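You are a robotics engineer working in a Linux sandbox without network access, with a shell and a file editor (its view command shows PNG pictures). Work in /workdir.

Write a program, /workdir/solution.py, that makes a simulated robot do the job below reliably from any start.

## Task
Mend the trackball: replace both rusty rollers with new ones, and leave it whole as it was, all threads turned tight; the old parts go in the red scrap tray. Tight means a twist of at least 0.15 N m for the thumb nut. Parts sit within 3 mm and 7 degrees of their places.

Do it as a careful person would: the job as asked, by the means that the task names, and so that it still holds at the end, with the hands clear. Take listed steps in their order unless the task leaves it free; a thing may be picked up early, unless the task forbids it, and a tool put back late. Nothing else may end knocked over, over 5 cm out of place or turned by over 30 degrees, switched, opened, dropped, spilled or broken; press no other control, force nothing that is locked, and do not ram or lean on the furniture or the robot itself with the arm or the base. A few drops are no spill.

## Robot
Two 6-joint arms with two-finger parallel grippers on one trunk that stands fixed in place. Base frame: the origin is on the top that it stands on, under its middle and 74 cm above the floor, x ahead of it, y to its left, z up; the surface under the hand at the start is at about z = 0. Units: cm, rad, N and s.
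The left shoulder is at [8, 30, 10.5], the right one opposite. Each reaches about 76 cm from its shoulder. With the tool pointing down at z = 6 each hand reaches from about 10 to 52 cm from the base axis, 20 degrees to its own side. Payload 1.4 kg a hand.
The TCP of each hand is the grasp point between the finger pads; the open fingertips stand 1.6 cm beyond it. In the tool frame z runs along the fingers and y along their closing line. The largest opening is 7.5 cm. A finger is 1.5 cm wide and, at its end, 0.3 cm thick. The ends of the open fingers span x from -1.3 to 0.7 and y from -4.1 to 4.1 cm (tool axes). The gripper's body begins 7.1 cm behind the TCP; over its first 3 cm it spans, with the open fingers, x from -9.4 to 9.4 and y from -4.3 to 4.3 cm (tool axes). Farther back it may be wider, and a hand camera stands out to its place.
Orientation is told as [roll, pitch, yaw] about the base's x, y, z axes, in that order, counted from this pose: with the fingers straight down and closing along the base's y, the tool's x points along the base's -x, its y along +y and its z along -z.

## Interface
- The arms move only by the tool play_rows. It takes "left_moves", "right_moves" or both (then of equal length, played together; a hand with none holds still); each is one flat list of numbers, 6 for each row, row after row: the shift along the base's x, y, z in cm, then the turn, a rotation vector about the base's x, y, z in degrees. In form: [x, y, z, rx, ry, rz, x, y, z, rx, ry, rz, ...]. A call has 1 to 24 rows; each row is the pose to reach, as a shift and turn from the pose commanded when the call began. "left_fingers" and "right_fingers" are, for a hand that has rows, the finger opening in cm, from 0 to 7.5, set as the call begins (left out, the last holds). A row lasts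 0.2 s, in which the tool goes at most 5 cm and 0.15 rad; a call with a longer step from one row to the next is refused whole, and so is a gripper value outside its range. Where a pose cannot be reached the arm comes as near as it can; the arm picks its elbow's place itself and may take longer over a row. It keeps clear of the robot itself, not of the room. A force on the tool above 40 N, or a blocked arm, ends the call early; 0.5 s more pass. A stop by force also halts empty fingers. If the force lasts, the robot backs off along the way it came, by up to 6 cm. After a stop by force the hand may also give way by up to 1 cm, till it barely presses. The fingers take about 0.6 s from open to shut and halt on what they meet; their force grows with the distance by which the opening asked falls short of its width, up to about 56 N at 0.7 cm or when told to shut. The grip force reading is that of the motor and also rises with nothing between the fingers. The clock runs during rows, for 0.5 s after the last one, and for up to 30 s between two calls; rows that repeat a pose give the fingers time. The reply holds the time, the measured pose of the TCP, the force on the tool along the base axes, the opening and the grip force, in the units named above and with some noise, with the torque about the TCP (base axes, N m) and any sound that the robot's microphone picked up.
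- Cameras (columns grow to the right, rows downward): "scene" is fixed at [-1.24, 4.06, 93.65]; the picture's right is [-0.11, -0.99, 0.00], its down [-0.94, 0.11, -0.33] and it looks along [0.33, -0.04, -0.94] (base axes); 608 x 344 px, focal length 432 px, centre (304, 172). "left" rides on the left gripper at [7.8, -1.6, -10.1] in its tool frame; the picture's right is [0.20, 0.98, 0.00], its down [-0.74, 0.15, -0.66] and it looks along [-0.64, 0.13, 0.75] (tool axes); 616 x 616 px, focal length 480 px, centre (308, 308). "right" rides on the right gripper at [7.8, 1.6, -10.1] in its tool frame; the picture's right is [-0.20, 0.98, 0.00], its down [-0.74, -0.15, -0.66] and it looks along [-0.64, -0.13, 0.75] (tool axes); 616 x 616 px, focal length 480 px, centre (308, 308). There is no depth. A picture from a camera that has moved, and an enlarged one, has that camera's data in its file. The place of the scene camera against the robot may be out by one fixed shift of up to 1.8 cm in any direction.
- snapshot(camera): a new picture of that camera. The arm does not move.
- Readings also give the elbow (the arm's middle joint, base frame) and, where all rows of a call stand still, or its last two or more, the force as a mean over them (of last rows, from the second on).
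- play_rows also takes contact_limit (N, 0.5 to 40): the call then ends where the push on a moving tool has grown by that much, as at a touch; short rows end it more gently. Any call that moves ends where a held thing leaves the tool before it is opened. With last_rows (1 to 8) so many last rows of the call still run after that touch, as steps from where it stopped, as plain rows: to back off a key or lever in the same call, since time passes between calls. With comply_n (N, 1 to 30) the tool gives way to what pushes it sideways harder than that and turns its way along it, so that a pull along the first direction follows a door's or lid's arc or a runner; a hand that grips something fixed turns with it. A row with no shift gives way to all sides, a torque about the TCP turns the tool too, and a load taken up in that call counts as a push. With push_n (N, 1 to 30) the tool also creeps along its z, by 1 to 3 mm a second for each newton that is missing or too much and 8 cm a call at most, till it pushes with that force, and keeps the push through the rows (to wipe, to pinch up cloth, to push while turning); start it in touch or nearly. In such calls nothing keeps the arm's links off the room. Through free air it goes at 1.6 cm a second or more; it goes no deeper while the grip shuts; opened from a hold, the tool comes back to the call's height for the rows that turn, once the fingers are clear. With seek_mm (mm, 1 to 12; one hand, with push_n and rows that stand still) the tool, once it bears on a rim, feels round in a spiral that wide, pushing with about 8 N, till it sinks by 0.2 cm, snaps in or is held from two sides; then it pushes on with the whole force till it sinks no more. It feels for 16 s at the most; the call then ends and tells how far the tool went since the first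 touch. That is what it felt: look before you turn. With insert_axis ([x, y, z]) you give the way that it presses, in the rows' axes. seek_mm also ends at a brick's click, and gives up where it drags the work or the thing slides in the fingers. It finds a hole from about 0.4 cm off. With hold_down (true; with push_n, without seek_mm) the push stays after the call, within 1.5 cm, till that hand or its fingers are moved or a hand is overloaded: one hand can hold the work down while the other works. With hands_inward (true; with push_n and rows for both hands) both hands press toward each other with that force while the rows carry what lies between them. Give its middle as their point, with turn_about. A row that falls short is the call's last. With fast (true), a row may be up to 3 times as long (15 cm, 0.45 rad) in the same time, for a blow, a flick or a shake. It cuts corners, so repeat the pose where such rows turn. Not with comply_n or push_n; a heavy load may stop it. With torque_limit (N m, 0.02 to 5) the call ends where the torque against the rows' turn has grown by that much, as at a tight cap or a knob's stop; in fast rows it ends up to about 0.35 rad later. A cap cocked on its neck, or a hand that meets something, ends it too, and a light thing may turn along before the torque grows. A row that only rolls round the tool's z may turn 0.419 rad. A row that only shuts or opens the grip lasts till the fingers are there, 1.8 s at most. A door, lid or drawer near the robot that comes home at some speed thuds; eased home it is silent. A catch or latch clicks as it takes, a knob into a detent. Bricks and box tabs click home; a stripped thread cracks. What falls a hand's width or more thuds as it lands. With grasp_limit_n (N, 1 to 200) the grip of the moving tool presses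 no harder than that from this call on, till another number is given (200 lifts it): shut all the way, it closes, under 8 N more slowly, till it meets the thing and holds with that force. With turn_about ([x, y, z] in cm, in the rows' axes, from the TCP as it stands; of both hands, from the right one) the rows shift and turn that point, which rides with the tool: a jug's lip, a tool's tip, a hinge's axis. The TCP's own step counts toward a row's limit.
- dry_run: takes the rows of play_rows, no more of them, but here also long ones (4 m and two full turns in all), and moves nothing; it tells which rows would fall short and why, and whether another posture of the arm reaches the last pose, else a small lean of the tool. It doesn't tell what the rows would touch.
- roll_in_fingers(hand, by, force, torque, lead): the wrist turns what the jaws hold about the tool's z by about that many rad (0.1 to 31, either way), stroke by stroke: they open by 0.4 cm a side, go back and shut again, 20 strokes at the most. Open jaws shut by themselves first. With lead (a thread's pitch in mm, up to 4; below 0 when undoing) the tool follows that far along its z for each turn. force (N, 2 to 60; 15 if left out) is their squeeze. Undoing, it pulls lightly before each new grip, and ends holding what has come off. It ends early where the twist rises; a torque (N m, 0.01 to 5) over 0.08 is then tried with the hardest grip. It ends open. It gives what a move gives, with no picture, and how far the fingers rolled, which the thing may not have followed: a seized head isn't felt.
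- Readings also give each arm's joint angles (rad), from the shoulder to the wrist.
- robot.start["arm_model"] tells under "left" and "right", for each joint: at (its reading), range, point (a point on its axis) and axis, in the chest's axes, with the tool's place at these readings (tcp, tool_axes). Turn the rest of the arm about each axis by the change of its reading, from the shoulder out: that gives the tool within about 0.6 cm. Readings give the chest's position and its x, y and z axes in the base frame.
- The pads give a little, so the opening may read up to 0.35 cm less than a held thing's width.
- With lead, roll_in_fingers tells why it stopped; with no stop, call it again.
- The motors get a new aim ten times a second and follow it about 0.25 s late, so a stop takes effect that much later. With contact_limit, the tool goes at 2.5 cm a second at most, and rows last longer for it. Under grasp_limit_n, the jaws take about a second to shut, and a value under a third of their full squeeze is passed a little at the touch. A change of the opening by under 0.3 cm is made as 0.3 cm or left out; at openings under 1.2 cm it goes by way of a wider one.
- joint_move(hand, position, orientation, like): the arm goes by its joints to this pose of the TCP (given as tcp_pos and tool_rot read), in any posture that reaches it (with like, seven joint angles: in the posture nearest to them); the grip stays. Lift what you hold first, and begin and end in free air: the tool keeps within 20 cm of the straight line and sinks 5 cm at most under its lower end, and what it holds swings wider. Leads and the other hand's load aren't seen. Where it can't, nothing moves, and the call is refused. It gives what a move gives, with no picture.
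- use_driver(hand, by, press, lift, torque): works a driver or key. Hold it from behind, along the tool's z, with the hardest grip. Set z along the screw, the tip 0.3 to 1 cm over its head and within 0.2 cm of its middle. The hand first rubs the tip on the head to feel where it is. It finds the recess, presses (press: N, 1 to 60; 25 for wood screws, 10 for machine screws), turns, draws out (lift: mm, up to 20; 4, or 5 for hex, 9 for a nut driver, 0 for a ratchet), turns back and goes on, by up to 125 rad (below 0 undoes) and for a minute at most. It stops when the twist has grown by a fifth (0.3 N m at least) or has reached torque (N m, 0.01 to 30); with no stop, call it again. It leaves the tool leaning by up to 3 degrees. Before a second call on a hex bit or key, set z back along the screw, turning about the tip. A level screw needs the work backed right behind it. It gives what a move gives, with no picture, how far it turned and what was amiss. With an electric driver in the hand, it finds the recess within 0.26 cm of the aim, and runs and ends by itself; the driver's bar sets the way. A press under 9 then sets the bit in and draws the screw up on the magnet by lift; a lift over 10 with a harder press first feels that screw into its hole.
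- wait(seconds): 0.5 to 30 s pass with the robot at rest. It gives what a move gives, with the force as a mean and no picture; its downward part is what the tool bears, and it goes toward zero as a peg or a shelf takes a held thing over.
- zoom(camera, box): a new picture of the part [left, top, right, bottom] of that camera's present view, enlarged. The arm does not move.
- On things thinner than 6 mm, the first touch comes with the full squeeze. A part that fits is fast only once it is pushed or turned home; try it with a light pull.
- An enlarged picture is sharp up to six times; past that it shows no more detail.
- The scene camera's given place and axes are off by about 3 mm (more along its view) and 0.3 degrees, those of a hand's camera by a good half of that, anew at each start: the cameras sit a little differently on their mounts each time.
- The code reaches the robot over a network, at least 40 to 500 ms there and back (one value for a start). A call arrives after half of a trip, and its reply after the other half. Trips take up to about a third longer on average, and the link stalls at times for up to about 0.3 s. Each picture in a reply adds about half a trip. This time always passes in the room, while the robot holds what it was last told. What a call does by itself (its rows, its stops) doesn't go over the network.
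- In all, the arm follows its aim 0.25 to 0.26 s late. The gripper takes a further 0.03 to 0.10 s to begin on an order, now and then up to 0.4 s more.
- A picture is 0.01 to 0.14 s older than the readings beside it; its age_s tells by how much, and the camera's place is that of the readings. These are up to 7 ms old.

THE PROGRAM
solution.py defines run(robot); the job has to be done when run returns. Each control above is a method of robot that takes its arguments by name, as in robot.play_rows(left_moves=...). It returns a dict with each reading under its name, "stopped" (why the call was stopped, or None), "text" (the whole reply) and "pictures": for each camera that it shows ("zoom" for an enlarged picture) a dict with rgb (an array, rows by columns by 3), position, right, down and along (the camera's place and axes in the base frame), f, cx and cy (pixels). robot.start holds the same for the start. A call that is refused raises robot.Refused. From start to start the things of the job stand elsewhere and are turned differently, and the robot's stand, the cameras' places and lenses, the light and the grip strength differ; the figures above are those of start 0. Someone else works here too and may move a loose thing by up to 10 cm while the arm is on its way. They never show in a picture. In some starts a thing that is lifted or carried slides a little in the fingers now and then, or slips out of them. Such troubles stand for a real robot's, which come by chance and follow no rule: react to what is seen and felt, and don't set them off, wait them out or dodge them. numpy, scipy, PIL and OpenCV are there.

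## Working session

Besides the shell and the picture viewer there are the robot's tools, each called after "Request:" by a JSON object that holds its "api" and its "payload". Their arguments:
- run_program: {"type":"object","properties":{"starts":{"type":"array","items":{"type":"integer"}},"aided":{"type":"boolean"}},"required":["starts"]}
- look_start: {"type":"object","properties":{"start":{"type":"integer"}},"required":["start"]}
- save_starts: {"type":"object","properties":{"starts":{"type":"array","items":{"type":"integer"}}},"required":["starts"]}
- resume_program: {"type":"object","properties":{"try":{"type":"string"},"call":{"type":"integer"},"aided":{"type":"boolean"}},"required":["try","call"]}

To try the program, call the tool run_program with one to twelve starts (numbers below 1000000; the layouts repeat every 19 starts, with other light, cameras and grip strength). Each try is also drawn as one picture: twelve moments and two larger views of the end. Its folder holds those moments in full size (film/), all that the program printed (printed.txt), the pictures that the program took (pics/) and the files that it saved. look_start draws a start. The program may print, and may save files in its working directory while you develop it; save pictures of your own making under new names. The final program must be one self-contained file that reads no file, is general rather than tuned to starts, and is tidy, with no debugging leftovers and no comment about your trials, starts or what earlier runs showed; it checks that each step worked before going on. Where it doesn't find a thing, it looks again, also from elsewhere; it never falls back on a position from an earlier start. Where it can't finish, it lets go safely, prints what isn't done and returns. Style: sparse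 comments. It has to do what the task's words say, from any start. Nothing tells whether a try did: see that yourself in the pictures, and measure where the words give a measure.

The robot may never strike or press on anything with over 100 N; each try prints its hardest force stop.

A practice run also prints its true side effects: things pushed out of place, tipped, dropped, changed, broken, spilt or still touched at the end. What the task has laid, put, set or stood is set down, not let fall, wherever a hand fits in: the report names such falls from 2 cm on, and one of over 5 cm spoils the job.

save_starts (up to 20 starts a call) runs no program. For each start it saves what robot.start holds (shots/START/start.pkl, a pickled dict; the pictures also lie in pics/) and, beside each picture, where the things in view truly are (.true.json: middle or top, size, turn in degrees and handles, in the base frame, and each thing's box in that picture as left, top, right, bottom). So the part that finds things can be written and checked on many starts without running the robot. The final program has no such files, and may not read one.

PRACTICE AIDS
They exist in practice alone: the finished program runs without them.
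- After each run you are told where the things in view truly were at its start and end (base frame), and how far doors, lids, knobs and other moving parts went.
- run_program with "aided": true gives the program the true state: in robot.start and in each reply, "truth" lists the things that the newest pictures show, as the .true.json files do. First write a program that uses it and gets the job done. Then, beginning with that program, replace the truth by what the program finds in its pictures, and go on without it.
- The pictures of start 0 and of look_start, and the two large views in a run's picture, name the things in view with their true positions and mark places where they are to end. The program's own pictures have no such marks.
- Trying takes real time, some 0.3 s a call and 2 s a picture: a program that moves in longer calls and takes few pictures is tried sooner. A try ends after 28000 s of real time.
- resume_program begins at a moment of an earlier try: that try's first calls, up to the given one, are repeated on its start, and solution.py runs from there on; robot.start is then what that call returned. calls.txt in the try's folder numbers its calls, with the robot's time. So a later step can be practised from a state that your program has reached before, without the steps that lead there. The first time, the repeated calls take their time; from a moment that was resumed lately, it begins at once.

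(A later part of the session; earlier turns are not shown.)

View /workdir/v/m0.png

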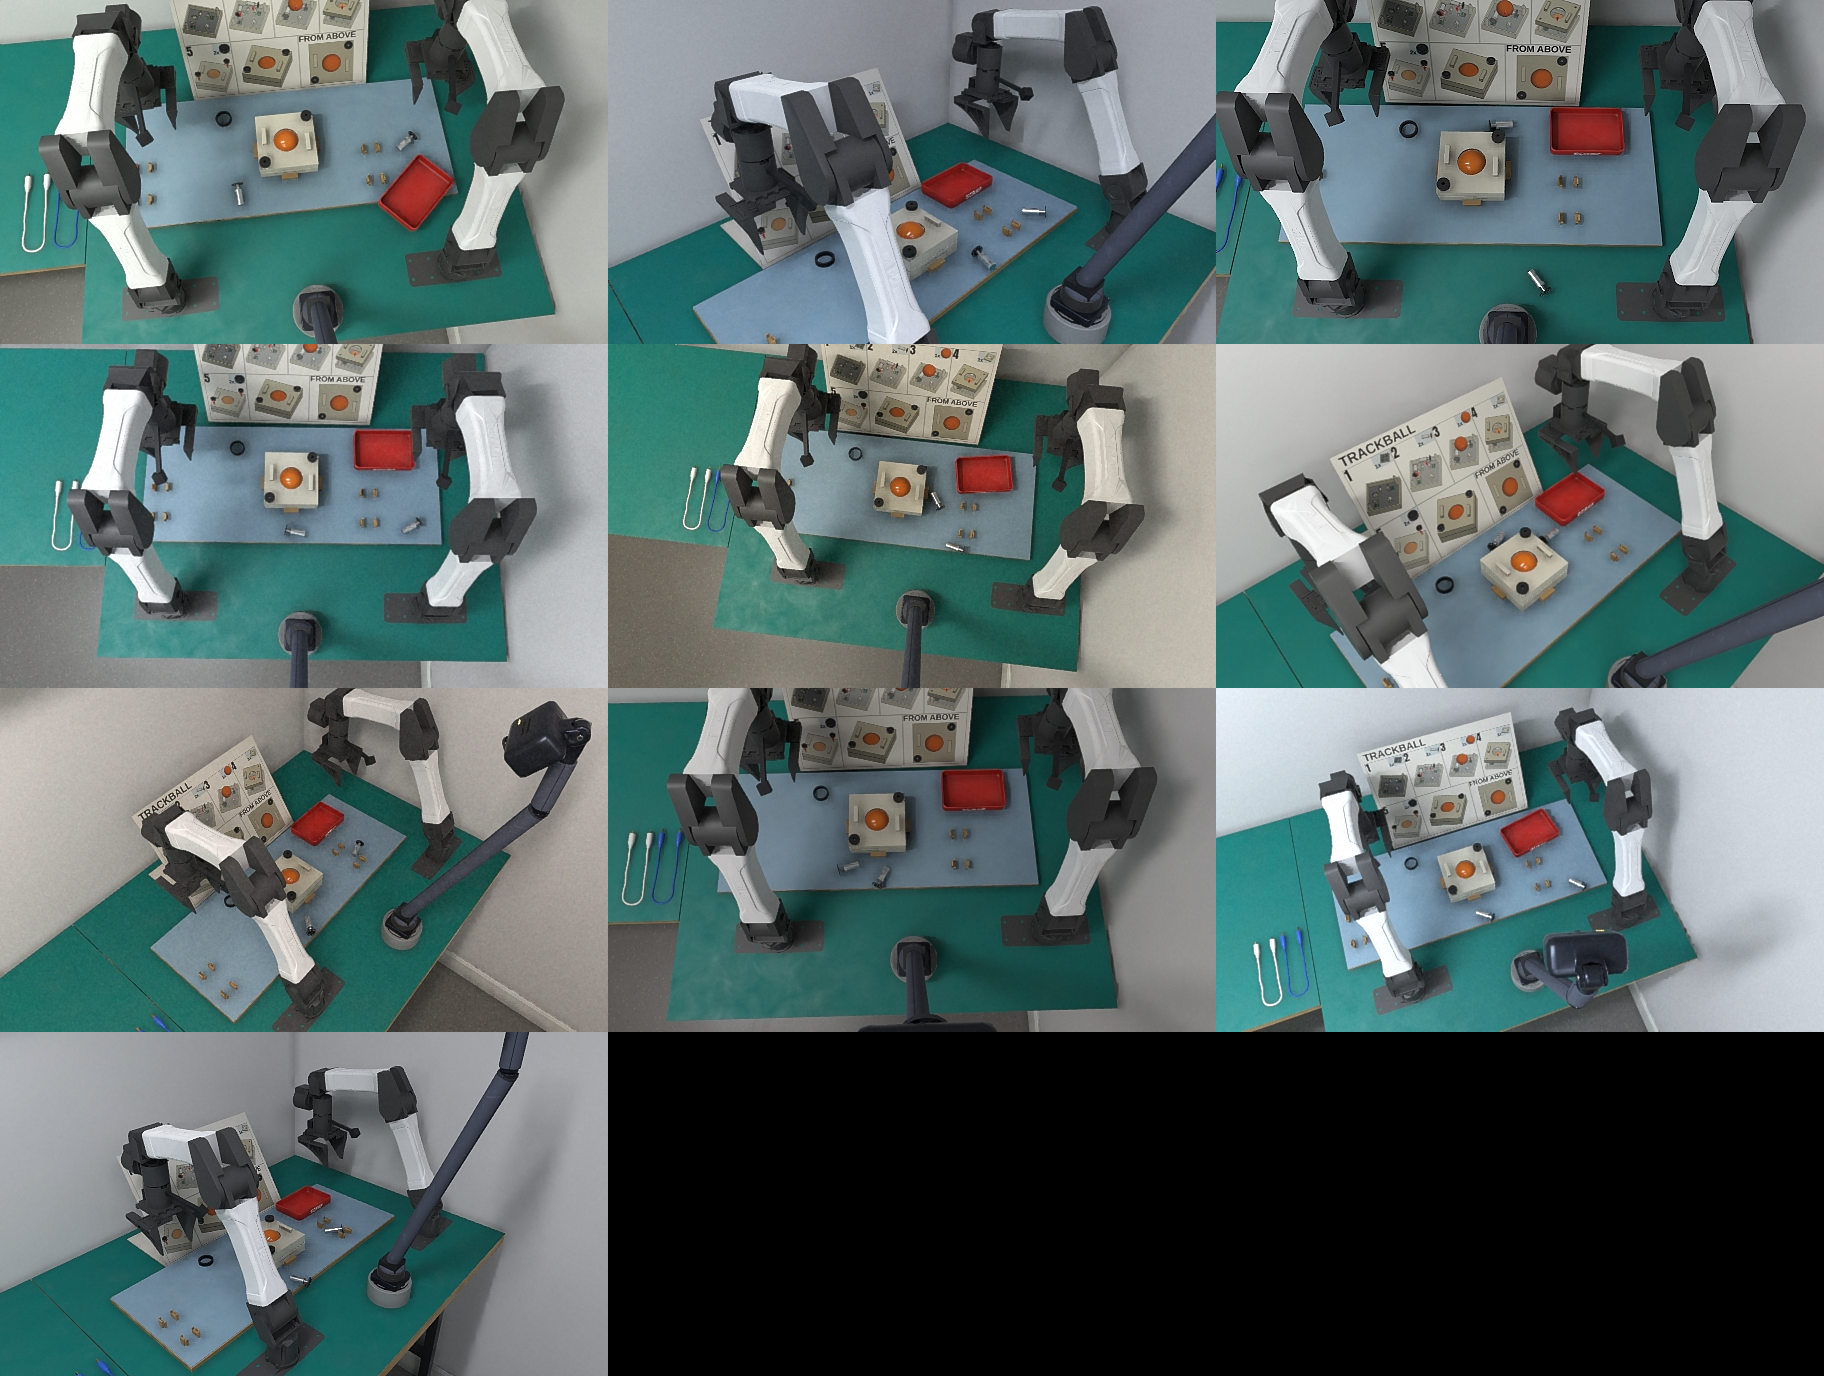

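View /workdir/v/m1.png

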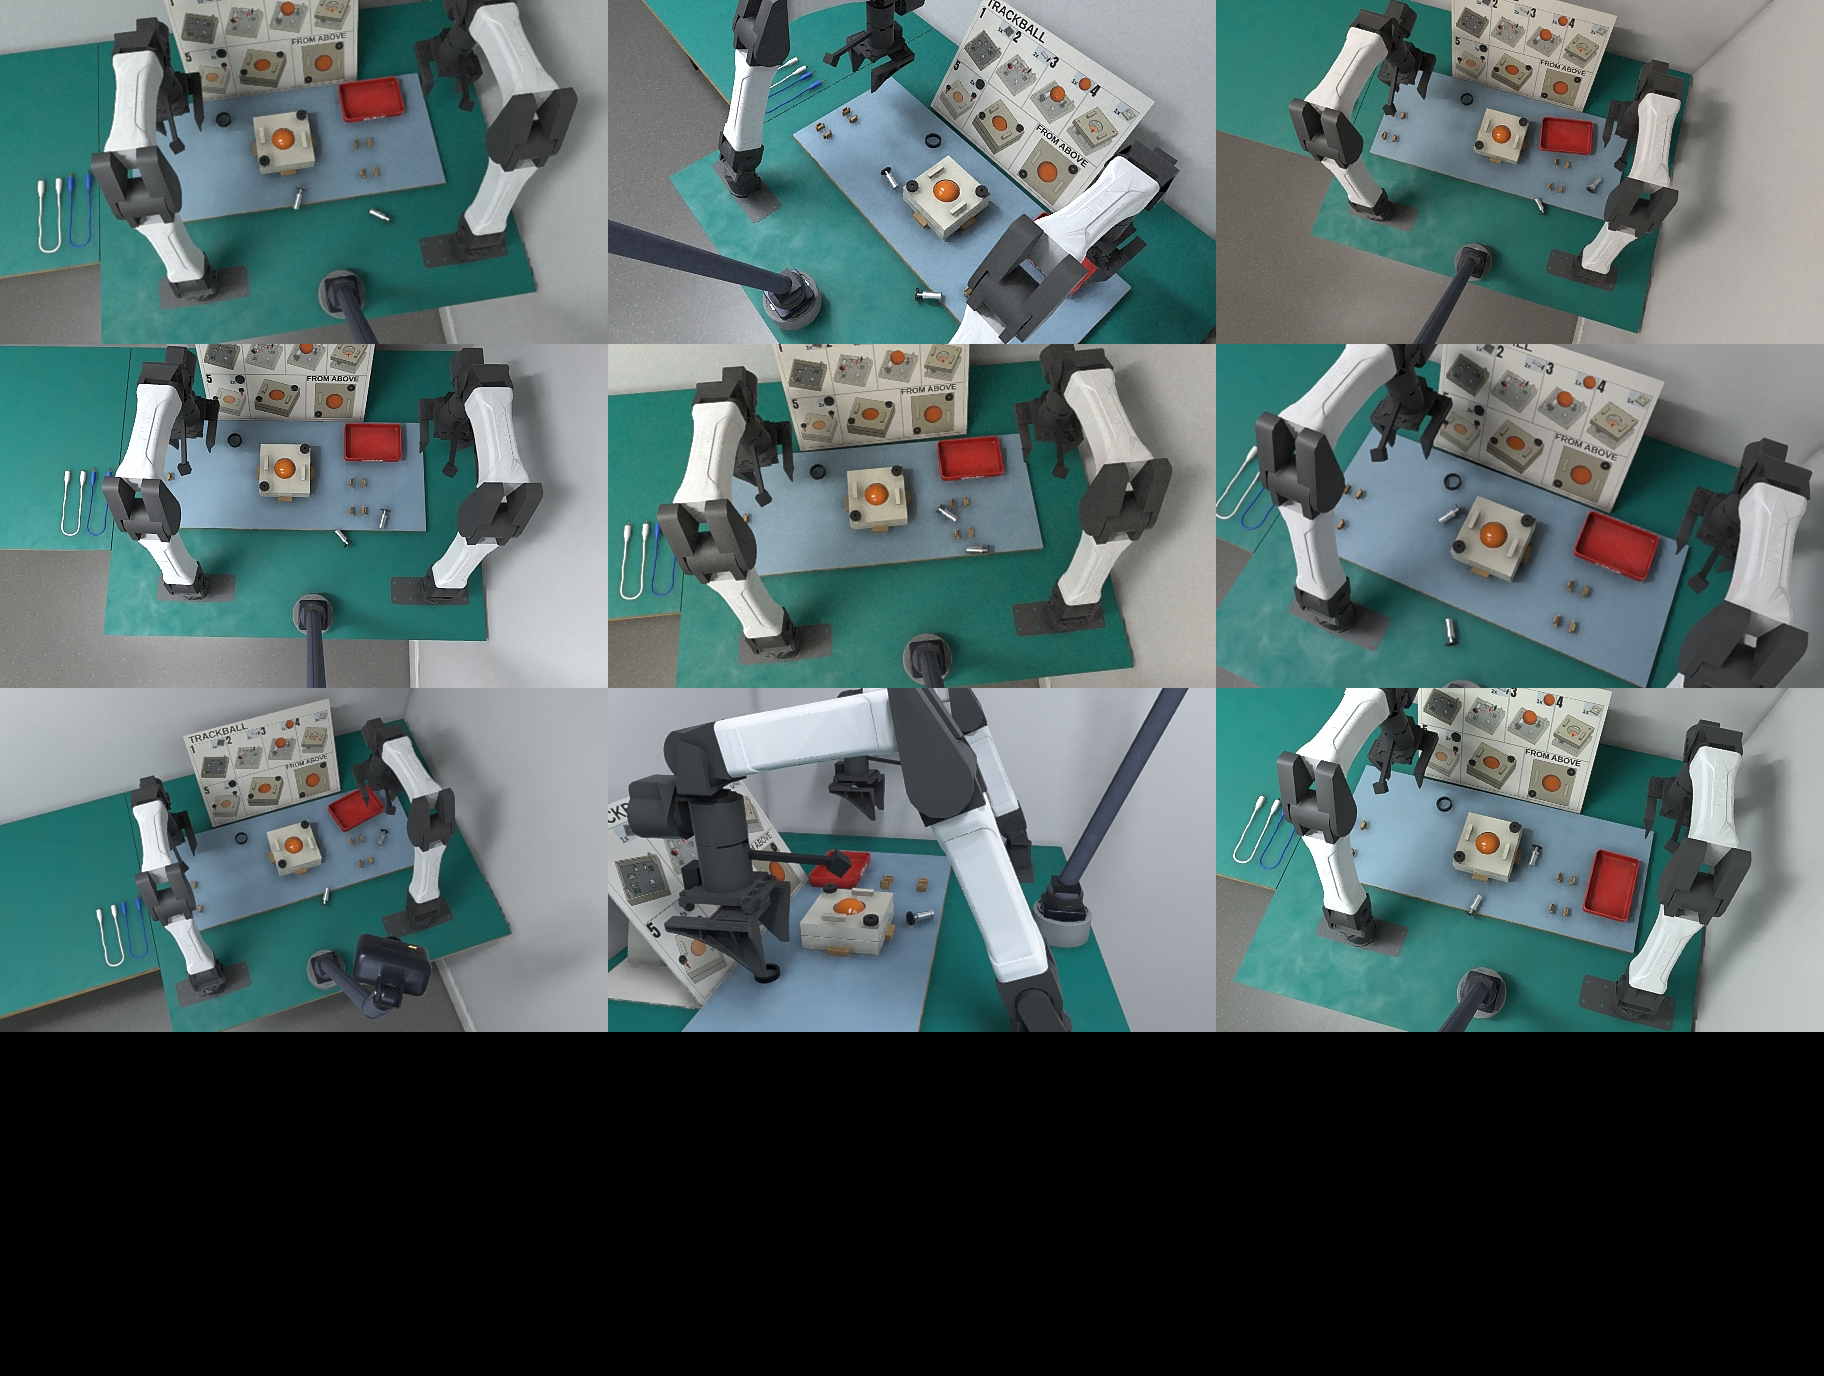

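```bash
cd /workdir; python3 -c "
import json,pickle
for i in range(19):
    d=pickle.load(open(f'shots/{i}/start.pkl','rb'))
    p=d['pictures']['scene']
    print('==',i,'cam',p['position'],p['f'],'L',d['left_tcp_pos'],'R',d['right_tcp_pos'],d['chest position'], d['pictures']['left']['f'], d['pictures']['right']['f'])
    seen=set()
    for c in ['scene','left','right']:
      for t in json.load(open(f'shots/{i}/pics/000_{c}.true.json'))['things']:
        if t['name'] in ('new roller','trackball base','scrap tray','trackball project board','thumb nut','rusty roller','trackball leaflet'):
            k=(t['name'],tuple(t['centre']))
            if k in seen: continue
            seen.add(k)
            print('   ',t['name'],t['centre'],t['size'],t['yaw'],t['tilt'],t['foot_top_z'])
"; python3 -c "import mujoco; print(mujoco.__version__)"
```

```text
== 0 cam [-1.24  4.06 93.65] 431.7 L [39.74, 29.53, 12.14] R [39.7, -29.57, 12.44] [-0.0, 0.03, 10.49] 479.9 479.9
    new roller [26.2, 14.1, 2.4] [4.8, 2.6, 2.6] 5.0 13 [0.7, 4.2]
    new roller [34.4, -24.6, 2.4] [4.8, 2.6, 2.6] -56.0 13 [0.7, 4.2]
    thumb nut [31.3, 7.6, 6.9] [2.4, 2.4, 1.2] -90.0 0 [6.3, 7.5]
    thumb nut [41.3, -2.4, 6.9] [2.4, 2.4, 1.2] -90.0 0 [6.3, 7.5]
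    scrap tray [22.2, -24.5, 2.7] [15.0, 10.0, 2.5] -48.0 0 [1.4, 3.9]
    trackball base [36.3, 2.6, 4.2] [12.8, 12.8, 5.5] -90.0 0 [1.4, 6.9]
    trackball project board [36.3, 2.6, 1.6] [74.0, 30.0, 3.2] -90.0 0 [0.0, 3.2]
    trackball leaflet [61.3, 2.6, 13.3] [42.0, 19.3, 26.5] -90.0 0 [0.0, 26.5]
== 1 cam [-20.28  55.65  62.02] 472.6 L [39.59, 29.52, 12.16] R [39.86, -29.56, 12.41] [0.01, 0.01, 10.49] 479.9 479.9
    new roller [21.3, -19.5, 2.5] [4.8, 2.6, 2.6] -147.0 7 [0.8, 4.1]
    new roller [19.0, 0.2, 2.4] [4.8, 2.6, 2.6] -11.0 13 [0.7, 4.2]
    thumb nut [26.3, 12.6, 6.9] [2.4, 2.4, 1.2] -90.0 0 [6.3, 7.5]
    thumb nut [36.3, 2.6, 6.9] [2.4, 2.4, 1.2] -90.0 0 [6.3, 7.5]
    scrap tray [39.8, -15.4, 2.7] [15.0, 10.0, 2.5] -90.0 0 [1.4, 3.9]
    trackball base [31.3, 7.6, 4.2] [12.8, 12.8, 5.5] -90.0 0 [1.4, 6.9]
    trackball project board [31.3, 7.6, 1.6] [74.0, 30.0, 3.2] -90.0 0 [0.0, 3.2]
    trackball leaflet [57.1, 9.7, 13.3] [42.0, 19.3, 26.5] -90.0 0 [0.0, 26.5]
== 2 cam [-3.   -0.62 90.15] 472.6 L [39.78, 29.54, 11.39] R [39.65, -29.55, 12.42] [0.01, 0.01, 10.49] 479.9 479.9
    new roller [41.2, 2.3, 2.4] [4.8, 2.6, 2.6] 99.0 13 [0.7, 4.2]
    new roller [9.3, -5.4, 1.1] [4.8, 2.6, 2.6] -143.0 35 [-1.0, 3.1]
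    thumb nut [26.3, 12.6, 6.9] [2.4, 2.4, 1.2] -90.0 0 [6.3, 7.5]
    thumb nut [36.3, 2.6, 6.9] [2.4, 2.4, 1.2] -90.0 0 [6.3, 7.5]
    scrap tray [39.8, -15.4, 2.7] [15.0, 10.0, 2.5] -90.0 0 [1.4, 3.9]
    trackball base [31.3, 7.6, 4.2] [12.8, 12.8, 5.5] -90.0 0 [1.4, 6.9]
    trackball project board [31.3, 7.6, 1.6] [74.0, 30.0, 3.2] -90.0 0 [0.0, 3.2]
    trackball leaflet [56.8, 6.5, 13.3] [42.0, 19.3, 26.5] -91.0 0 [0.0, 26.5]
== 3 cam [  9.8   -1.38 101.48] 413.3 L [39.68, 29.57, 12.11] R [39.63, -29.53, 12.45] [-0.0, 0.01, 10.49] 479.9 479.9
    new roller [23.8, 1.6, 2.4] [4.8, 2.6, 2.6] 78.0 13 [0.7, 4.2]
    new roller [25.5, -26.7, 2.4] [4.8, 2.6, 2.6] -58.0 13 [0.7, 4.2]
    thumb nut [31.3, 7.6, 6.9] [2.4, 2.4, 1.2] -90.0 0 [6.3, 7.5]
    thumb nut [41.3, -2.4, 6.9] [2.4, 2.4, 1.2] -90.0 0 [6.3, 7.5]
    scrap tray [44.8, -20.4, 2.7] [15.0, 10.0, 2.5] -90.0 0 [1.4, 3.9]
    trackball base [36.3, 2.6, 4.2] [12.8, 12.8, 5.5] -90.0 0 [1.4, 6.9]
    trackball project board [36.3, 2.6, 1.6] [74.0, 30.0, 3.2] -90.0 0 [0.0, 3.2]
    trackball leaflet [62.4, 3.5, 13.3] [42.0, 19.3, 26.5] -91.0 0 [0.0, 26.5]
== 4 cam [  7.15   1.01 100.66] 366.0 L [39.56, 29.53, 12.13] R [39.77, -29.54, 12.44] [0.0, 0.0, 10.48] 479.9 479.9
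    new roller [17.3, -8.7, 2.4] [4.8, 2.6, 2.6] -104.0 13 [0.7, 4.2]
    new roller [29.4, -2.6, 2.4] [4.8, 2.6, 2.6] -148.0 13 [0.7, 4.2]
    thumb nut [26.3, 12.6, 6.9] [2.4, 2.4, 1.2] -90.0 0 [6.3, 7.5]
    thumb nut [36.3, 2.6, 6.9] [2.4, 2.4, 1.2] -90.0 0 [6.3, 7.5]
    scrap tray [38.2, -14.6, 2.7] [15.0, 10.0, 2.5] -81.0 0 [1.4, 3.9]
    trackball base [31.3, 7.6, 4.2] [12.8, 12.8, 5.5] -90.0 0 [1.4, 6.9]
    trackball project board [31.3, 7.6, 1.6] [74.0, 30.0, 3.2] -90.0 0 [0.0, 3.2]
    trackball leaflet [57.0, 8.5, 13.3] [42.0, 19.3, 26.5] -90.0 0 [0.0, 26.5]
== 5 cam [-11.6   36.4   83.42] 472.6 L [39.77, 29.51, 10.73] R [39.67, -29.52, 12.44] [-0.0, -0.02, 10.5] 479.9 479.9
    new roller [41.6, -3.9, 2.4] [4.8, 2.6, 2.6] 112.0 13 [0.7, 4.2]
    new roller [34.8, -13.5, 2.5] [4.8, 2.6, 2.6] 94.0 6 [0.9, 4.0]
    thumb nut [26.3, 2.6, 6.9] [2.4, 2.4, 1.2] -90.0 0 [6.3, 7.5]
    thumb nut [36.3, -7.4, 6.9] [2.4, 2.4, 1.2] -90.0 0 [6.3, 7.5]
    scrap tray [39.8, -25.4, 2.7] [15.0, 10.0, 2.5] -90.0 0 [1.4, 3.9]
    trackball base [31.3, -2.4, 4.2] [12.8, 12.8, 5.5] -90.0 0 [1.4, 6.9]
    trackball project board [31.3, -2.4, 1.6] [74.0, 30.0, 3.2] -90.0 0 [0.0, 3.2]
    trackball leaflet [56.3, -2.4, 13.3] [42.0, 19.3, 26.5] -90.0 0 [0.0, 26.5]
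== 6 cam [-21.18  63.94 107.54] 472.6 L [39.6, 29.49, 12.06] R [39.63, -29.46, 12.42] [0.01, 0.01, 10.5] 479.9 479.9
    new roller [18.9, 14.4, 2.4] [4.8, 2.6, 2.6] 143.0 13 [0.7, 4.2]
    new roller [24.6, -14.8, 2.5] [4.8, 2.6, 2.6] -76.0 158 [0.5, 4.4]
    thumb nut [26.3, 12.6, 6.9] [2.4, 2.4, 1.2] -90.0 0 [6.3, 7.5]
    thumb nut [36.3, 2.6, 6.9] [2.4, 2.4, 1.2] -90.0 0 [6.3, 7.5]
    scrap tray [39.8, -15.4, 2.7] [15.0, 10.0, 2.5] -90.0 0 [1.4, 3.9]
    trackball base [31.3, 7.6, 4.2] [12.8, 12.8, 5.5] -90.0 0 [1.4, 6.9]
    trackball project board [31.3, 7.6, 1.6] [74.0, 30.0, 3.2] -90.0 0 [0.0, 3.2]
    trackball leaflet [56.7, 8.5, 13.3] [42.0, 19.3, 26.5] -90.0 0 [0.0, 26.5]
== 7 cam [-4.24  1.66 95.94] 421.3 L [39.68, 29.54, 12.04] R [39.64, -29.58, 12.42] [-0.01, -0.0, 10.5] 479.9 479.9
    new roller [18.7, 6.8, 2.4] [4.8, 2.6, 2.6] 152.0 13 [0.7, 4.2]
    new roller [21.2, 14.5, 2.4] [4.8, 2.6, 2.6] 106.0 13 [0.7, 4.2]
    thumb nut [26.3, 12.6, 6.9] [2.4, 2.4, 1.2] -90.0 0 [6.3, 7.5]
    thumb nut [36.3, 2.6, 6.9] [2.4, 2.4, 1.2] -90.0 0 [6.3, 7.5]
    scrap tray [39.8, -15.4, 2.7] [15.0, 10.0, 2.5] -90.0 0 [1.4, 3.9]
    trackball base [31.3, 7.6, 4.2] [12.8, 12.8, 5.5] -90.0 0 [1.4, 6.9]
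    trackball project board [31.3, 7.6, 1.6] [74.0, 30.0, 3.2] -90.0 0 [0.0, 3.2]
    trackball leaflet [57.2, 6.4, 13.3] [42.0, 19.3, 26.5] -89.0 0 [0.0, 26.5]
== 8 cam [-22.77  11.49 125.04] 472.6 L [39.75, 29.51, 12.11] R [39.75, -29.55, 12.43] [0.0, 0.0, 10.49] 479.9 479.9
    new roller [18.4, -20.9, 2.4] [4.8, 2.6, 2.6] -141.0 13 [0.7, 4.2]
    new roller [18.3, 6.4, 2.4] [4.8, 2.6, 2.6] -130.0 13 [0.7, 4.2]
    thumb nut [26.3, 12.6, 6.9] [2.4, 2.4, 1.2] -90.0 0 [6.3, 7.5]
    thumb nut [36.3, 2.6, 6.9] [2.4, 2.4, 1.2] -90.0 0 [6.3, 7.5]
    scrap tray [38.0, -13.7, 2.7] [15.0, 10.0, 2.5] -79.0 0 [1.4, 3.9]
    trackball base [31.3, 7.6, 4.2] [12.8, 12.8, 5.5] -90.0 0 [1.4, 6.9]
    trackball project board [31.3, 7.6, 1.6] [74.0, 30.0, 3.2] -90.0 0 [0.0, 3.2]
    trackball leaflet [57.1, 4.4, 13.3] [42.0, 19.3, 26.5] -90.0 0 [0.0, 26.5]
== 9 cam [-40.09  77.01  75.35] 472.6 L [39.64, 29.59, 12.09] R [39.71, -29.55, 12.43] [-0.01, 0.02, 10.49] 479.9 479.9
    new roller [24.2, -10.1, 2.5] [4.8, 2.6, 2.6] -133.0 24 [0.5, 4.4]
    new roller [17.2, 11.8, 2.2] [4.8, 2.6, 2.6] -162.0 11 [0.7, 3.7]
    thumb nut [26.3, 12.6, 6.9] [2.4, 2.4, 1.2] -90.0 0 [6.3, 7.5]
    thumb nut [36.3, 2.6, 6.9] [2.4, 2.4, 1.2] -90.0 0 [6.3, 7.5]
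    scrap tray [39.8, -15.4, 2.7] [15.0, 10.0, 2.5] -90.0 0 [1.4, 3.9]
    trackball base [31.3, 7.6, 4.2] [12.8, 12.8, 5.5] -90.0 0 [1.4, 6.9]
    trackball project board [31.3, 7.6, 1.6] [74.0, 30.0, 3.2] -90.0 0 [0.0, 3.2]
    trackball leaflet [56.3, 7.6, 13.3] [42.0, 19.3, 26.5] -90.0 0 [0.0, 26.5]
== 10 cam [ 0.58  7.39 96.35] 413.0 L [39.62, 29.51, 12.1] R [39.76, -29.51, 12.42] [-0.01, -0.0, 10.51] 479.9 479.9
    new roller [22.5, 6.1, 2.3] [4.8, 2.6, 2.6] -23.0 18 [0.3, 4.3]
    new roller [16.0, -12.2, 1.1] [4.8, 2.6, 2.6] -127.0 110 [-0.9, 3.0]
    thumb nut [31.3, 12.6, 6.9] [2.4, 2.4, 1.2] -90.0 0 [6.3, 7.5]
    thumb nut [41.3, 2.6, 6.9] [2.4, 2.4, 1.2] -90.0 0 [6.3, 7.5]
    scrap tray [44.8, -15.4, 2.7] [15.0, 10.0, 2.5] -90.0 0 [1.4, 3.9]
    trackball base [36.3, 7.6, 4.2] [12.8, 12.8, 5.5] -90.0 0 [1.4, 6.9]
    trackball project board [36.3, 7.6, 1.6] [74.0, 30.0, 3.2] -90.0 0 [0.0, 3.2]
    trackball leaflet [61.3, 7.6, 13.3] [42.0, 19.3, 26.5] -90.0 0 [0.0, 26.5]
== 11 cam [ -2.56 -38.37  88.19] 472.6 L [39.67, 29.57, 12.12] R [39.64, -29.55, 12.4] [-0.0, -0.01, 10.5] 479.9 479.9
    new roller [30.8, 9.2, 2.4] [4.8, 2.6, 2.6] 80.0 13 [0.7, 4.2]
    new roller [20.1, -15.6, 1.8] [4.8, 2.6, 2.6] 132.0 57 [-0.5, 4.0]
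    thumb nut [31.3, 2.6, 6.9] [2.4, 2.4, 1.2] -90.0 0 [6.3, 7.5]
    thumb nut [41.3, -7.4, 6.9] [2.4, 2.4, 1.2] -90.0 0 [6.3, 7.5]
    scrap tray [44.8, -25.4, 2.7] [15.0, 10.0, 2.5] -90.0 0 [1.4, 3.9]
    trackball base [36.3, -2.4, 4.2] [12.8, 12.8, 5.5] -90.0 0 [1.4, 6.9]
    trackball project board [36.3, -2.4, 1.6] [74.0, 30.0, 3.2] -90.0 0 [0.0, 3.2]
== 12 cam [ 10.98 -11.31  98.99] 335.4 L [39.21, 29.49, 12.11] R [39.77, -29.56, 12.37] [-0.0, -0.0, 10.5] 479.9 479.9
    new roller [20.1, -13.6, 1.8] [4.8, 2.6, 2.6] -136.0 41 [-0.5, 4.1]
    new roller [30.4, -27.1, 2.4] [4.8, 2.6, 2.6] 155.0 13 [0.7, 4.2]
    thumb nut [31.3, 7.6, 6.9] [2.4, 2.4, 1.2] -90.0 0 [6.3, 7.5]
    thumb nut [41.3, -2.4, 6.9] [2.4, 2.4, 1.2] -90.0 0 [6.3, 7.5]
    scrap tray [42.1, -15.5, 2.7] [15.0, 10.0, 2.5] 100.0 0 [1.4, 3.9]
    trackball base [36.3, 2.6, 4.2] [12.8, 12.8, 5.5] -90.0 0 [1.4, 6.9]
    trackball project board [36.3, 2.6, 1.6] [74.0, 30.0, 3.2] -90.0 0 [0.0, 3.2]
    trackball leaflet [61.3, 2.6, 13.3] [42.0, 19.3, 26.5] -90.0 0 [0.0, 26.5]
== 13 cam [  8.27   0.87 100.5 ] 386.3 L [39.6, 29.54, 12.1] R [39.71, -29.51, 12.46] [0.0, 0.0, 10.51] 479.9 479.9
    new roller [19.4, -7.4, 1.7] [4.8, 2.6, 2.6] -138.0 36 [-0.5, 4.0]
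    new roller [24.2, -17.9, 2.4] [4.8, 2.6, 2.6] -14.0 13 [0.7, 4.2]
    thumb nut [31.3, 12.6, 6.9] [2.4, 2.4, 1.2] -90.0 0 [6.3, 7.5]
    thumb nut [41.3, 2.6, 6.9] [2.4, 2.4, 1.2] -90.0 0 [6.3, 7.5]
    scrap tray [44.8, -15.4, 2.7] [15.0, 10.0, 2.5] -90.0 0 [1.4, 3.9]
    trackball base [36.3, 7.6, 4.2] [12.8, 12.8, 5.5] -90.0 0 [1.4, 6.9]
    trackball project board [36.3, 7.6, 1.6] [74.0, 30.0, 3.2] -90.0 0 [0.0, 3.2]
    trackball leaflet [61.3, 7.6, 13.3] [42.0, 19.3, 26.5] -90.0 0 [0.0, 26.5]
== 14 cam [-1.43  4.33 95.82] 422.5 L [39.51, 29.5, 12.23] R [39.34, -29.57, 12.54] [-0.0, 0.01, 10.49] 479.9 479.9
    new roller [22.1, -14.0, 2.4] [4.8, 2.6, 2.6] -101.0 13 [0.7, 4.2]
    new roller [31.3, -8.2, 2.4] [4.8, 2.6, 2.6] 51.0 13 [0.7, 4.2]
    thumb nut [31.3, 12.6, 6.9] [2.4, 2.4, 1.2] -90.0 0 [6.3, 7.5]
    thumb nut [41.3, 2.6, 6.9] [2.4, 2.4, 1.2] -90.0 0 [6.3, 7.5]
    scrap tray [44.8, -15.4, 2.7] [15.0, 10.0, 2.5] -90.0 0 [1.4, 3.9]
    trackball base [36.3, 7.6, 4.2] [12.8, 12.8, 5.5] -90.0 0 [1.4, 6.9]
    trackball project board [36.3, 7.6, 1.6] [74.0, 30.0, 3.2] -90.0 0 [0.0, 3.2]
    trackball leaflet [62.1, 5.2, 13.3] [42.0, 19.3, 26.5] -89.0 0 [0.0, 26.5]
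== 15 cam [  3.75 -10.4   93.2 ] 472.6 L [39.69, 29.49, 12.19] R [39.62, -29.47, 12.47] [0.0, -0.01, 10.51] 479.9 479.9
    new roller [32.9, 18.6, 2.4] [4.8, 2.6, 2.6] -33.0 13 [0.7, 4.2]
    new roller [11.6, 8.2, 1.1] [4.8, 2.6, 2.6] -146.0 59 [-1.0, 3.1]
    thumb nut [26.3, 12.6, 6.9] [2.4, 2.4, 1.2] -90.0 0 [6.3, 7.5]
    thumb nut [36.3, 2.6, 6.9] [2.4, 2.4, 1.2] -90.0 0 [6.3, 7.5]
    scrap tray [39.8, -15.4, 2.7] [15.0, 10.0, 2.5] -90.0 0 [1.4, 3.9]
    trackball base [31.3, 7.6, 4.2] [12.8, 12.8, 5.5] -90.0 0 [1.4, 6.9]
    trackball project board [31.3, 7.6, 1.6] [74.0, 30.0, 3.2] -90.0 0 [0.0, 3.2]
    trackball leaflet [56.9, 8.9, 13.3] [42.0, 19.3, 26.5] -90.0 0 [0.0, 26.5]
== 16 cam [-19.2   12.23 131.98] 472.6 L [39.62, 29.48, 12.4] R [39.29, -29.54, 12.76] [0.01, 0.02, 10.49] 479.9 479.9
    new roller [19.8, -6.8, 1.8] [4.8, 2.6, 2.6] 150.0 17 [-0.2, 3.8]
    new roller [32.2, -28.9, 2.4] [4.8, 2.6, 2.6] -41.0 13 [0.7, 4.2]
    thumb nut [31.3, 2.6, 6.9] [2.4, 2.4, 1.2] -90.0 0 [6.3, 7.5]
    thumb nut [41.3, -7.4, 6.9] [2.4, 2.4, 1.2] -90.0 0 [6.3, 7.5]
    scrap tray [43.9, -24.8, 2.7] [15.0, 10.0, 2.5] 103.0 0 [1.4, 3.9]
    trackball base [36.3, -2.4, 4.2] [12.8, 12.8, 5.5] -90.0 0 [1.4, 6.9]
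    trackball project board [36.3, -2.4, 1.6] [74.0, 30.0, 3.2] -90.0 0 [0.0, 3.2]
== 17 cam [15.96 75.86 45.18] 472.6 L [39.65, 29.55, 12.15] R [39.66, -29.56, 12.44] [-0.01, -0.0, 10.5] 479.9 479.9
    new roller [24.7, 2.1, 2.4] [4.8, 2.6, 2.6] 42.0 13 [0.7, 4.2]
    thumb nut [31.3, 12.6, 6.9] [2.4, 2.4, 1.2] -90.0 0 [6.3, 7.5]
    thumb nut [41.3, 2.6, 6.9] [2.4, 2.4, 1.2] -90.0 0 [6.3, 7.5]
    scrap tray [44.8, -15.4, 2.7] [15.0, 10.0, 2.5] -90.0 0 [1.4, 3.9]
    trackball base [36.3, 7.6, 4.2] [12.8, 12.8, 5.5] -90.0 0 [1.4, 6.9]
    trackball project board [36.3, 7.6, 1.6] [74.0, 30.0, 3.2] -90.0 0 [0.0, 3.2]
    trackball leaflet [61.3, 7.6, 13.3] [42.0, 19.3, 26.5] -90.0 0 [0.0, 26.5]
== 18 cam [-5.3  -8.8  97.79] 440.8 L [39.63, 29.54, 11.37] R [39.73, -29.56, 12.61] [0.01, -0.02, 10.5] 479.9 479.9
    new roller [17.6, 7.0, 2.2] [4.8, 2.6, 2.6] 168.0 169 [0.6, 3.7]
    new roller [32.4, -3.0, 2.4] [4.8, 2.6, 2.6] -4.0 13 [0.7, 4.2]
    thumb nut [26.3, 12.6, 6.9] [2.4, 2.4, 1.2] -90.0 0 [6.3, 7.5]
    thumb nut [36.3, 2.6, 6.9] [2.4, 2.4, 1.2] -90.0 0 [6.3, 7.5]
    scrap tray [29.8, -21.6, 2.7] [15.0, 10.0, 2.5] -1.0 0 [1.4, 3.9]
    trackball base [31.3, 7.6, 4.2] [12.8, 12.8, 5.5] -90.0 0 [1.4, 6.9]
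    trackball project board [31.3, 7.6, 1.6] [74.0, 30.0, 3.2] -90.0 0 [0.0, 3.2]
    trackball leaflet [56.7, 9.8, 13.3] [42.0, 19.3, 26.5] -91.0 0 [0.0, 26.5]
3.10.0
```

```bash
cd /workdir; cat > solution.py <<'EOF'
import numpy as np, pickle
from scipy.spatial.transform import Rotation as Rot
R0=np.diag([-1.,1,-1])
def rpy(r): return Rot.from_euler('xyz',r).as_matrix()@R0
def run(robot):
    s=robot.start
    print([m for m in dir(robot) if not m.startswith('_')])
    print(s.get('truth'))
    r=robot.zoom(camera='scene',box=[320,0,550,210])
    print(r['text'], {k:v for k,v in r['pictures']['zoom'].items() if k!='rgb'}, r['pictures']['zoom']['rgb'].shape)
    r=robot.zoom(camera='scene',box=[285,145,395,255])
    cmd={h:(np.array(s[h+'_tcp_pos']),rpy(s[h+'_tool_rot'])) for h in ('left','right')}
    def go(h,p,R,f=None):
        p0,R_0=cmd[h]
        d=np.array(p)-p0; w=Rot.from_matrix(R@R_0.T).as_rotvec()
        n=int(max(1,np.ceil(np.linalg.norm(d)/3),np.ceil(np.linalg.norm(w)/.12)))
        rows=[]
        for i in range(1,n+1): rows+=list(d*i/n)+list(np.degrees(w*i/n))
        kw={h+'_moves':[float(x) for x in rows]}
        if f is not None: kw[h+'_fingers']=f
        r=robot.play_rows(**kw)
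        cmd[h]=(np.array(p,float),R)
        print('GO',h,p,'\n',r['text'],list(r['pictures']), r.keys())
        return r
    go('left',[38,20,18],rpy([0,0,0]))
    go('left',[38,-2,14],rpy([0,0,0]))
    r=robot.snapshot(camera='left')
    go('left',[36,-2,24],rpy([0,-0.5,0]))
    r=robot.snapshot(camera='left')
    r=robot.zoom(camera='left',box=[100,100,400,400])
    print(r['text'], {k:v for k,v in r['pictures']['zoom'].items() if k!='rgb'}, r['pictures']['zoom']['rgb'].shape)
    go('left',[30,-2,16],rpy([0,0.5,0]))
    r=robot.snapshot(camera='left')
    print(r.get('truth'))
EOF
```

```text
(no output)
```

Request:
{"api": "run_program", "payload": {"starts": [11], "aided": true}}

```text
start 11: the program ran to its end; ended at 7 s after 10 calls; force stops 0; side effects: none; picture: runs/002_start11/film.png
truly, at the start (base frame, cm): new roller middle [30.8, 9.2, 2.4], turned 80.0 degrees; new roller middle [20.1, -15.6, 1.8], turned 132.0 degrees; ball middle [36.3, -2.4, 4.9], turned -90.0 degrees; trackball cover middle [36.3, -2.4, 5.7], turned -90.0 degrees; thumb nut middle [31.3, 2.6, 6.9], turned -90.0 degrees; thumb nut middle [41.3, -7.4, 6.9], turned -90.0 degrees; red scrap tray top [44.8, -25.4, 1.8], turned 90.0 degrees; scrap tray middle [44.8, -25.4, 2.7], turned -90.0 degrees; monitor plug middle [35.1, 45.3, 0.6], turned -90.0 degrees; monitor plug middle [35.1, 49.5, 0.6], turned -90.0 degrees; patch lead middle [25.5, 47.5, 0.3]; phono plug middle [34.8, 52.3, 0.6], turned -90.0 degrees; trackball base middle [36.3, -2.4, 4.2], turned -90.0 degrees; phono plug middle [34.8, 56.5, 0.6], turned -90.0 degrees; trackball project board middle [36.3, -2.4, 1.6], turned -90.0 degrees; patch lead middle [25.5, 54.4, 0.3]
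truly, at the end (base frame, cm): new roller middle [30.8, 9.2, 2.4], turned 80.0 degrees; new roller middle [20.1, -15.6, 1.8], turned 132.0 degrees; ball middle [36.3, -2.4, 4.9], turned -90.0 degrees; trackball cover middle [36.3, -2.4, 5.7], turned -90.0 degrees; thumb nut middle [31.3, 2.6, 6.9], turned -90.0 degrees; thumb nut middle [41.3, -7.4, 6.9], turned -90.0 degrees; rusty roller middle [39.7, -3.1, 3.6], turned -90.0 degrees; red scrap tray top [44.8, -25.4, 1.8], turned 90.0 degrees; scrap tray middle [44.8, -25.4, 2.7], turned -90.0 degrees; trackball base middle [36.3, -2.4, 4.2], turned -90.0 degrees; trackball project board middle [36.3, -2.4, 1.6], turned -90.0 degrees; trackball leaflet middle [62.4, 0.1, 13.3], turned -90.0 degrees; monitor plug middle [35.1, 45.3, 0.6], turned -90.0 degrees
03, -0.03, 0.0]
right_width: 7.5
right_gripper_force: 0.1
right_joint angles: [0.01, 0.445, 0.0, 1.286, 1.429, 1.562, 0.003]
right_elbow: [19.42, -29.91, 34.29]
left joints allow a turn about the tool's z of: [0.175, -1.396]
chest position: [-0.0, -0.01, 10.5]
chest axes: [[1.0, 0.0, 0.0], [0.0, 1.0, 0.0], [0.0, 0.0, 1.0]] [] dict_keys(['stopped', 'text', 'time', 'left_tcp_pos', 'left_tool_rot', 'left_wrist_force', 'left_ft_torque', 'left_width', 'left_gripper_force', 'left_joint angles', 'left_elbow', 'left hand out of reach, approached as far as the arm can', 'right_tcp_pos', 'right_tool_rot', 'right_wrist_force', 'right_ft_torque', 'right_width', 'right_gripper_force', 'right_joint angles', 'right_elbow', "left joints allow a turn about the tool's z of", 'chest position', 'chest axes', 'truth', 'pictures'])
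[{'name': 'new roller', 'centre': [30.8, 9.2, 2.4], 'size': [4.8, 2.6, 2.6], 'yaw': 80.0, 'tilt': 13, 'foot_top_z': [0.7, 4.2]}, {'name': 'new roller', 'centre': [20.1, -15.6, 1.8], 'size': [4.8, 2.6, 2.6], 'yaw': 132.0, 'tilt': 57, 'foot_top_z': [-0.5, 4.0]}, {'name': 'ball', 'centre': [36.3, -2.4, 4.9], 'size': [5.7, 5.7, 5.7], 'yaw': -90.0, 'tilt': 1, 'foot_top_z': [1.9, 7.8]}, {'name': 'trackball cover', 'centre': [36.3, -2.4, 5.7], 'size': [12.8, 12.8, 3.4], 'yaw': -90.0, 'tilt': 0, 'foot_top_z': [4.0, 7.4]}, {'name': 'thumb nut', 'centre': [31.3, 2.6, 6.9], 'size': [2.4, 2.4, 1.2], 'yaw': -90.0, 'tilt': 0, 'foot_top_z': [6.3, 7.5]}, {'name': 'thumb nut', 'centre': [41.3, -7.4, 6.9], 'size': [2.4, 2.4, 1.2], 'yaw': -90.0, 'tilt': 0, 'foot_top_z': [6.3, 7.5]}, {'name': 'rusty roller', 'centre': [39.7, -3.1, 3.6], 'size': [4.8, 2.6, 2.6], 'yaw': -90.0, 'tilt': 0, 'foot_top_z': [2.3, 4.9]}, {'name': 'red scrap tray', 'top': [44.8, -25.4, 1.8], 'size': [14.0, 9.0], 'yaw': 90.0}, {'name': 'scrap tray', 'centre': [44.8, -25.4, 2.7], 'size': [15.0, 10.0, 2.5], 'yaw': -90.0, 'tilt': 0, 'foot_top_z': [1.4, 3.9]}, {'name': 'trackball base', 'centre': [36.3, -2.4, 4.2], 'size': [12.8, 12.8, 5.5], 'yaw': -90.0, 'tilt': 0, 'foot_top_z': [1.4, 6.9]}, {'name': 'trackball project board', 'centre': [36.3, -2.4, 1.6], 'size': [74.0, 30.0, 3.2], 'yaw': -90.0, 'tilt': 0, 'foot_top_z': [0.0, 3.2]}, {'name': 'trackball leaflet', 'centre': [62.4, 0.1, 13.3], 'size': [42.0, 19.3, 26.5], 'yaw': -90.0, 'tilt': 0, 'foot_top_z': [0.0, 26.5]}, {'name': 'monitor plug', 'centre': [35.1, 45.3, 0.6], 'size': [1.2, 1.2, 5.0], 'yaw': -90.0, 'tilt': 90, 'foot_top_z': [0.0, 1.2]}]
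```

```bash
cd /workdir; R=runs/002_start11; ls $R $R/pics $R/film; cat $R/calls.txt | cut -c1-300; grep -v "^\[{" $R/printed.txt | grep -v "^right_\|^chest" | cut -c1-600
```

```text
runs/002_start11:
calls.txt
film
film.png
pics
printed.txt
solution.py

runs/002_start11/film:
00_0s.png
01_0s.png
02_0s.png
03_5s.png
04_5s.png
05_5s.png
06_5s.png
07_5s.png
08_5s.png
09_7s.png
10_7s.png
11_7s.png

runs/002_start11/pics:
000_left.json
000_left.png
000_right.json
000_right.png
000_scene.json
000_scene.png
001_zoom.json
001_zoom.png
002_zoom.json
002_zoom.png
005_left.json
005_left.png
008_left.json
008_left.png
009_zoom.json
009_zoom.png
011_left.json
011_left.png
1 0.1 s zoom
2 0.2 s zoom
3 1.5 s play_rows
4 3.5 s play_rows
5 3.6 s snapshot
6 5.3 s play_rows
7 5.4 s snapshot
8 5.6 s zoom
9 6.8 s play_rows
10 6.9 s snapshot
['Refused', 'start']
1.64 times; it has an f, cx and cy of its own {'position': array([ -2.56, -38.37,  88.19]), 'right': array([ 0.7677, -0.6408,  0.    ]), 'down': array([-0.5302, -0.6353, -0.5614]), 'along': array([ 0.3597,  0.431 , -0.8275]), 'f': 774.1, 'cx': 110.0, 'cy': 281.8, 'age_s': 0.063} (344, 608, 3)
GO left [38, 20, 18] 
 time: 1.5
left_tcp_pos: [38.66, 24.0, 15.37]
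left_tool_rot: [-0.005, 0.007, -0.002]
left_wrist_force: [-2.9, 0.5, -2.6]
left_ft_torque: [0.01, -0.05, -0.06]
left_width: 7.5
left_gripper_force: 0.1
left_joint angles: [0.157, 0.426, 0.0, 1.192, 1.529, 1.564, 0.155]
left_elbow: [18.8, 28.0, 34.48]
left hand out of reach, approached as far as the arm can: row 3 (row 3: joint 4 at its end (1 is at the shoulder); short by 1.7 cm and 0.0 rad)
left joints allow a turn about the tool's z of: [2.269, -1.92]
GO left [38, -2, 14] 
 time: 3.5
left_tcp_pos: [38.59, 7.24, 12.65]
left_tool_rot: [-0.017, -0.017, -0.004]
left_wrist_force: [-0.5, 1.7, -0.9]
left_ft_torque: [-0.08, 0.01, -0.03]
left_width: 7.5
left_gripper_force: 0.0
left_joint angles: [0.55, 0.66, 0.0, 0.935, 1.522, 1.566, 0.548]
left_elbow: [21.5, 20.51, 31.39]
left hand out of reach, approached as far as the arm can: row 7 (row 7: joint 4 at its end (1 is at the shoulder); short by 3.0 cm and 0.0 rad)
left joints allow a turn about the tool's z of: [0.175, -1.396]
GO left [36, -2, 24] 
 time: 5.3
left_tcp_pos: [36.35, 7.57, 22.17]
left_tool_rot: [0.0, -0.49, 0.0]
left_wrist_force: [4.7, -5.1, 4.8]
left_ft_torque: [0.02, 0.04, 0.05]
left_width: 7.5
left_gripper_force: 0.1
left_joint angles: [0.705, 0.25, 0.0, 1.168, 1.337, 1.881, 0.644]
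left_elbow: [12.5, 24.5, 36.08]
left joints allow a turn about the tool's z of: [2.793, -1.396]
2.05 times; it has an f, cx and cy of its own {'position': array([24.73,  5.88, 27.28]), 'right': array([-0.1783,  0.9792, -0.0965]), 'down': array([0.3406, 0.1535, 0.9276]), 'along': array([ 0.9231,  0.1325, -0.3608]), 'f': 985.4, 'cx': 427.1, 'cy': 427.1, 'age_s': 0.043} (616, 616, 3)
GO left [30, -2, 16] 
 time: 6.8
left_tcp_pos: [34.78, 7.57, 20.35]
left_tool_rot: [-0.013, -0.249, 0.002]
left_wrist_force: [-6.7, 5.3, -5.9]
left_ft_torque: [-0.06, -0.03, 0.01]
left_width: 7.5
left_gripper_force: 0.0
left_joint angles: [0.654, 0.375, 0.0, 1.04, 1.518, 1.712, 0.641]
left_elbow: [15.29, 22.9, 35.11]
left hand out of reach, approached as far as the arm can: row 3 (row 3: joint 4 at its end (1 is at the shoulder); short by 0.4 cm and 0.052 rad)
left joints allow a turn about the tool's z of: [0.175, -1.396]
```

View /workdir/runs/002_start11/film.png

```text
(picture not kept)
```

```bash
cd /workdir; cat > mont.py <<'EOF'
import sys
from PIL import Image, ImageDraw
# usage: mont.py out cols width files...
out,cols,w=sys.argv[1],int(sys.argv[2]),int(sys.argv[3]); fs=sys.argv[4:]
ims=[Image.open(f).convert('RGB') for f in fs]
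ims=[im.resize((w,int(im.height*w/im.width)),Image.LANCZOS) for im in ims]
rows=[ims[i:i+cols] for i in range(0,len(ims),cols)]
H=sum(max(i.height for i in r) for r in rows)
M=Image.new('RGB',(w*cols,H)); y=0; k=0; D=ImageDraw.Draw(M)
for r in rows:
    for j,im in enumerate(r):
        M.paste(im,(j*w,y)); D.text((j*w+3,y+2),fs[k].split('/')[-1][:-4],fill=(255,255,0)); k+=1
    y+=max(i.height for i in r)
M.save(out)
EOF
R=runs/002_start11/pics; python3 mont.py v/a.png 2 700 $R/001_zoom.png $R/002_zoom.png $R/008_left.png $R/011_left.png
```

```text
(no output)
```

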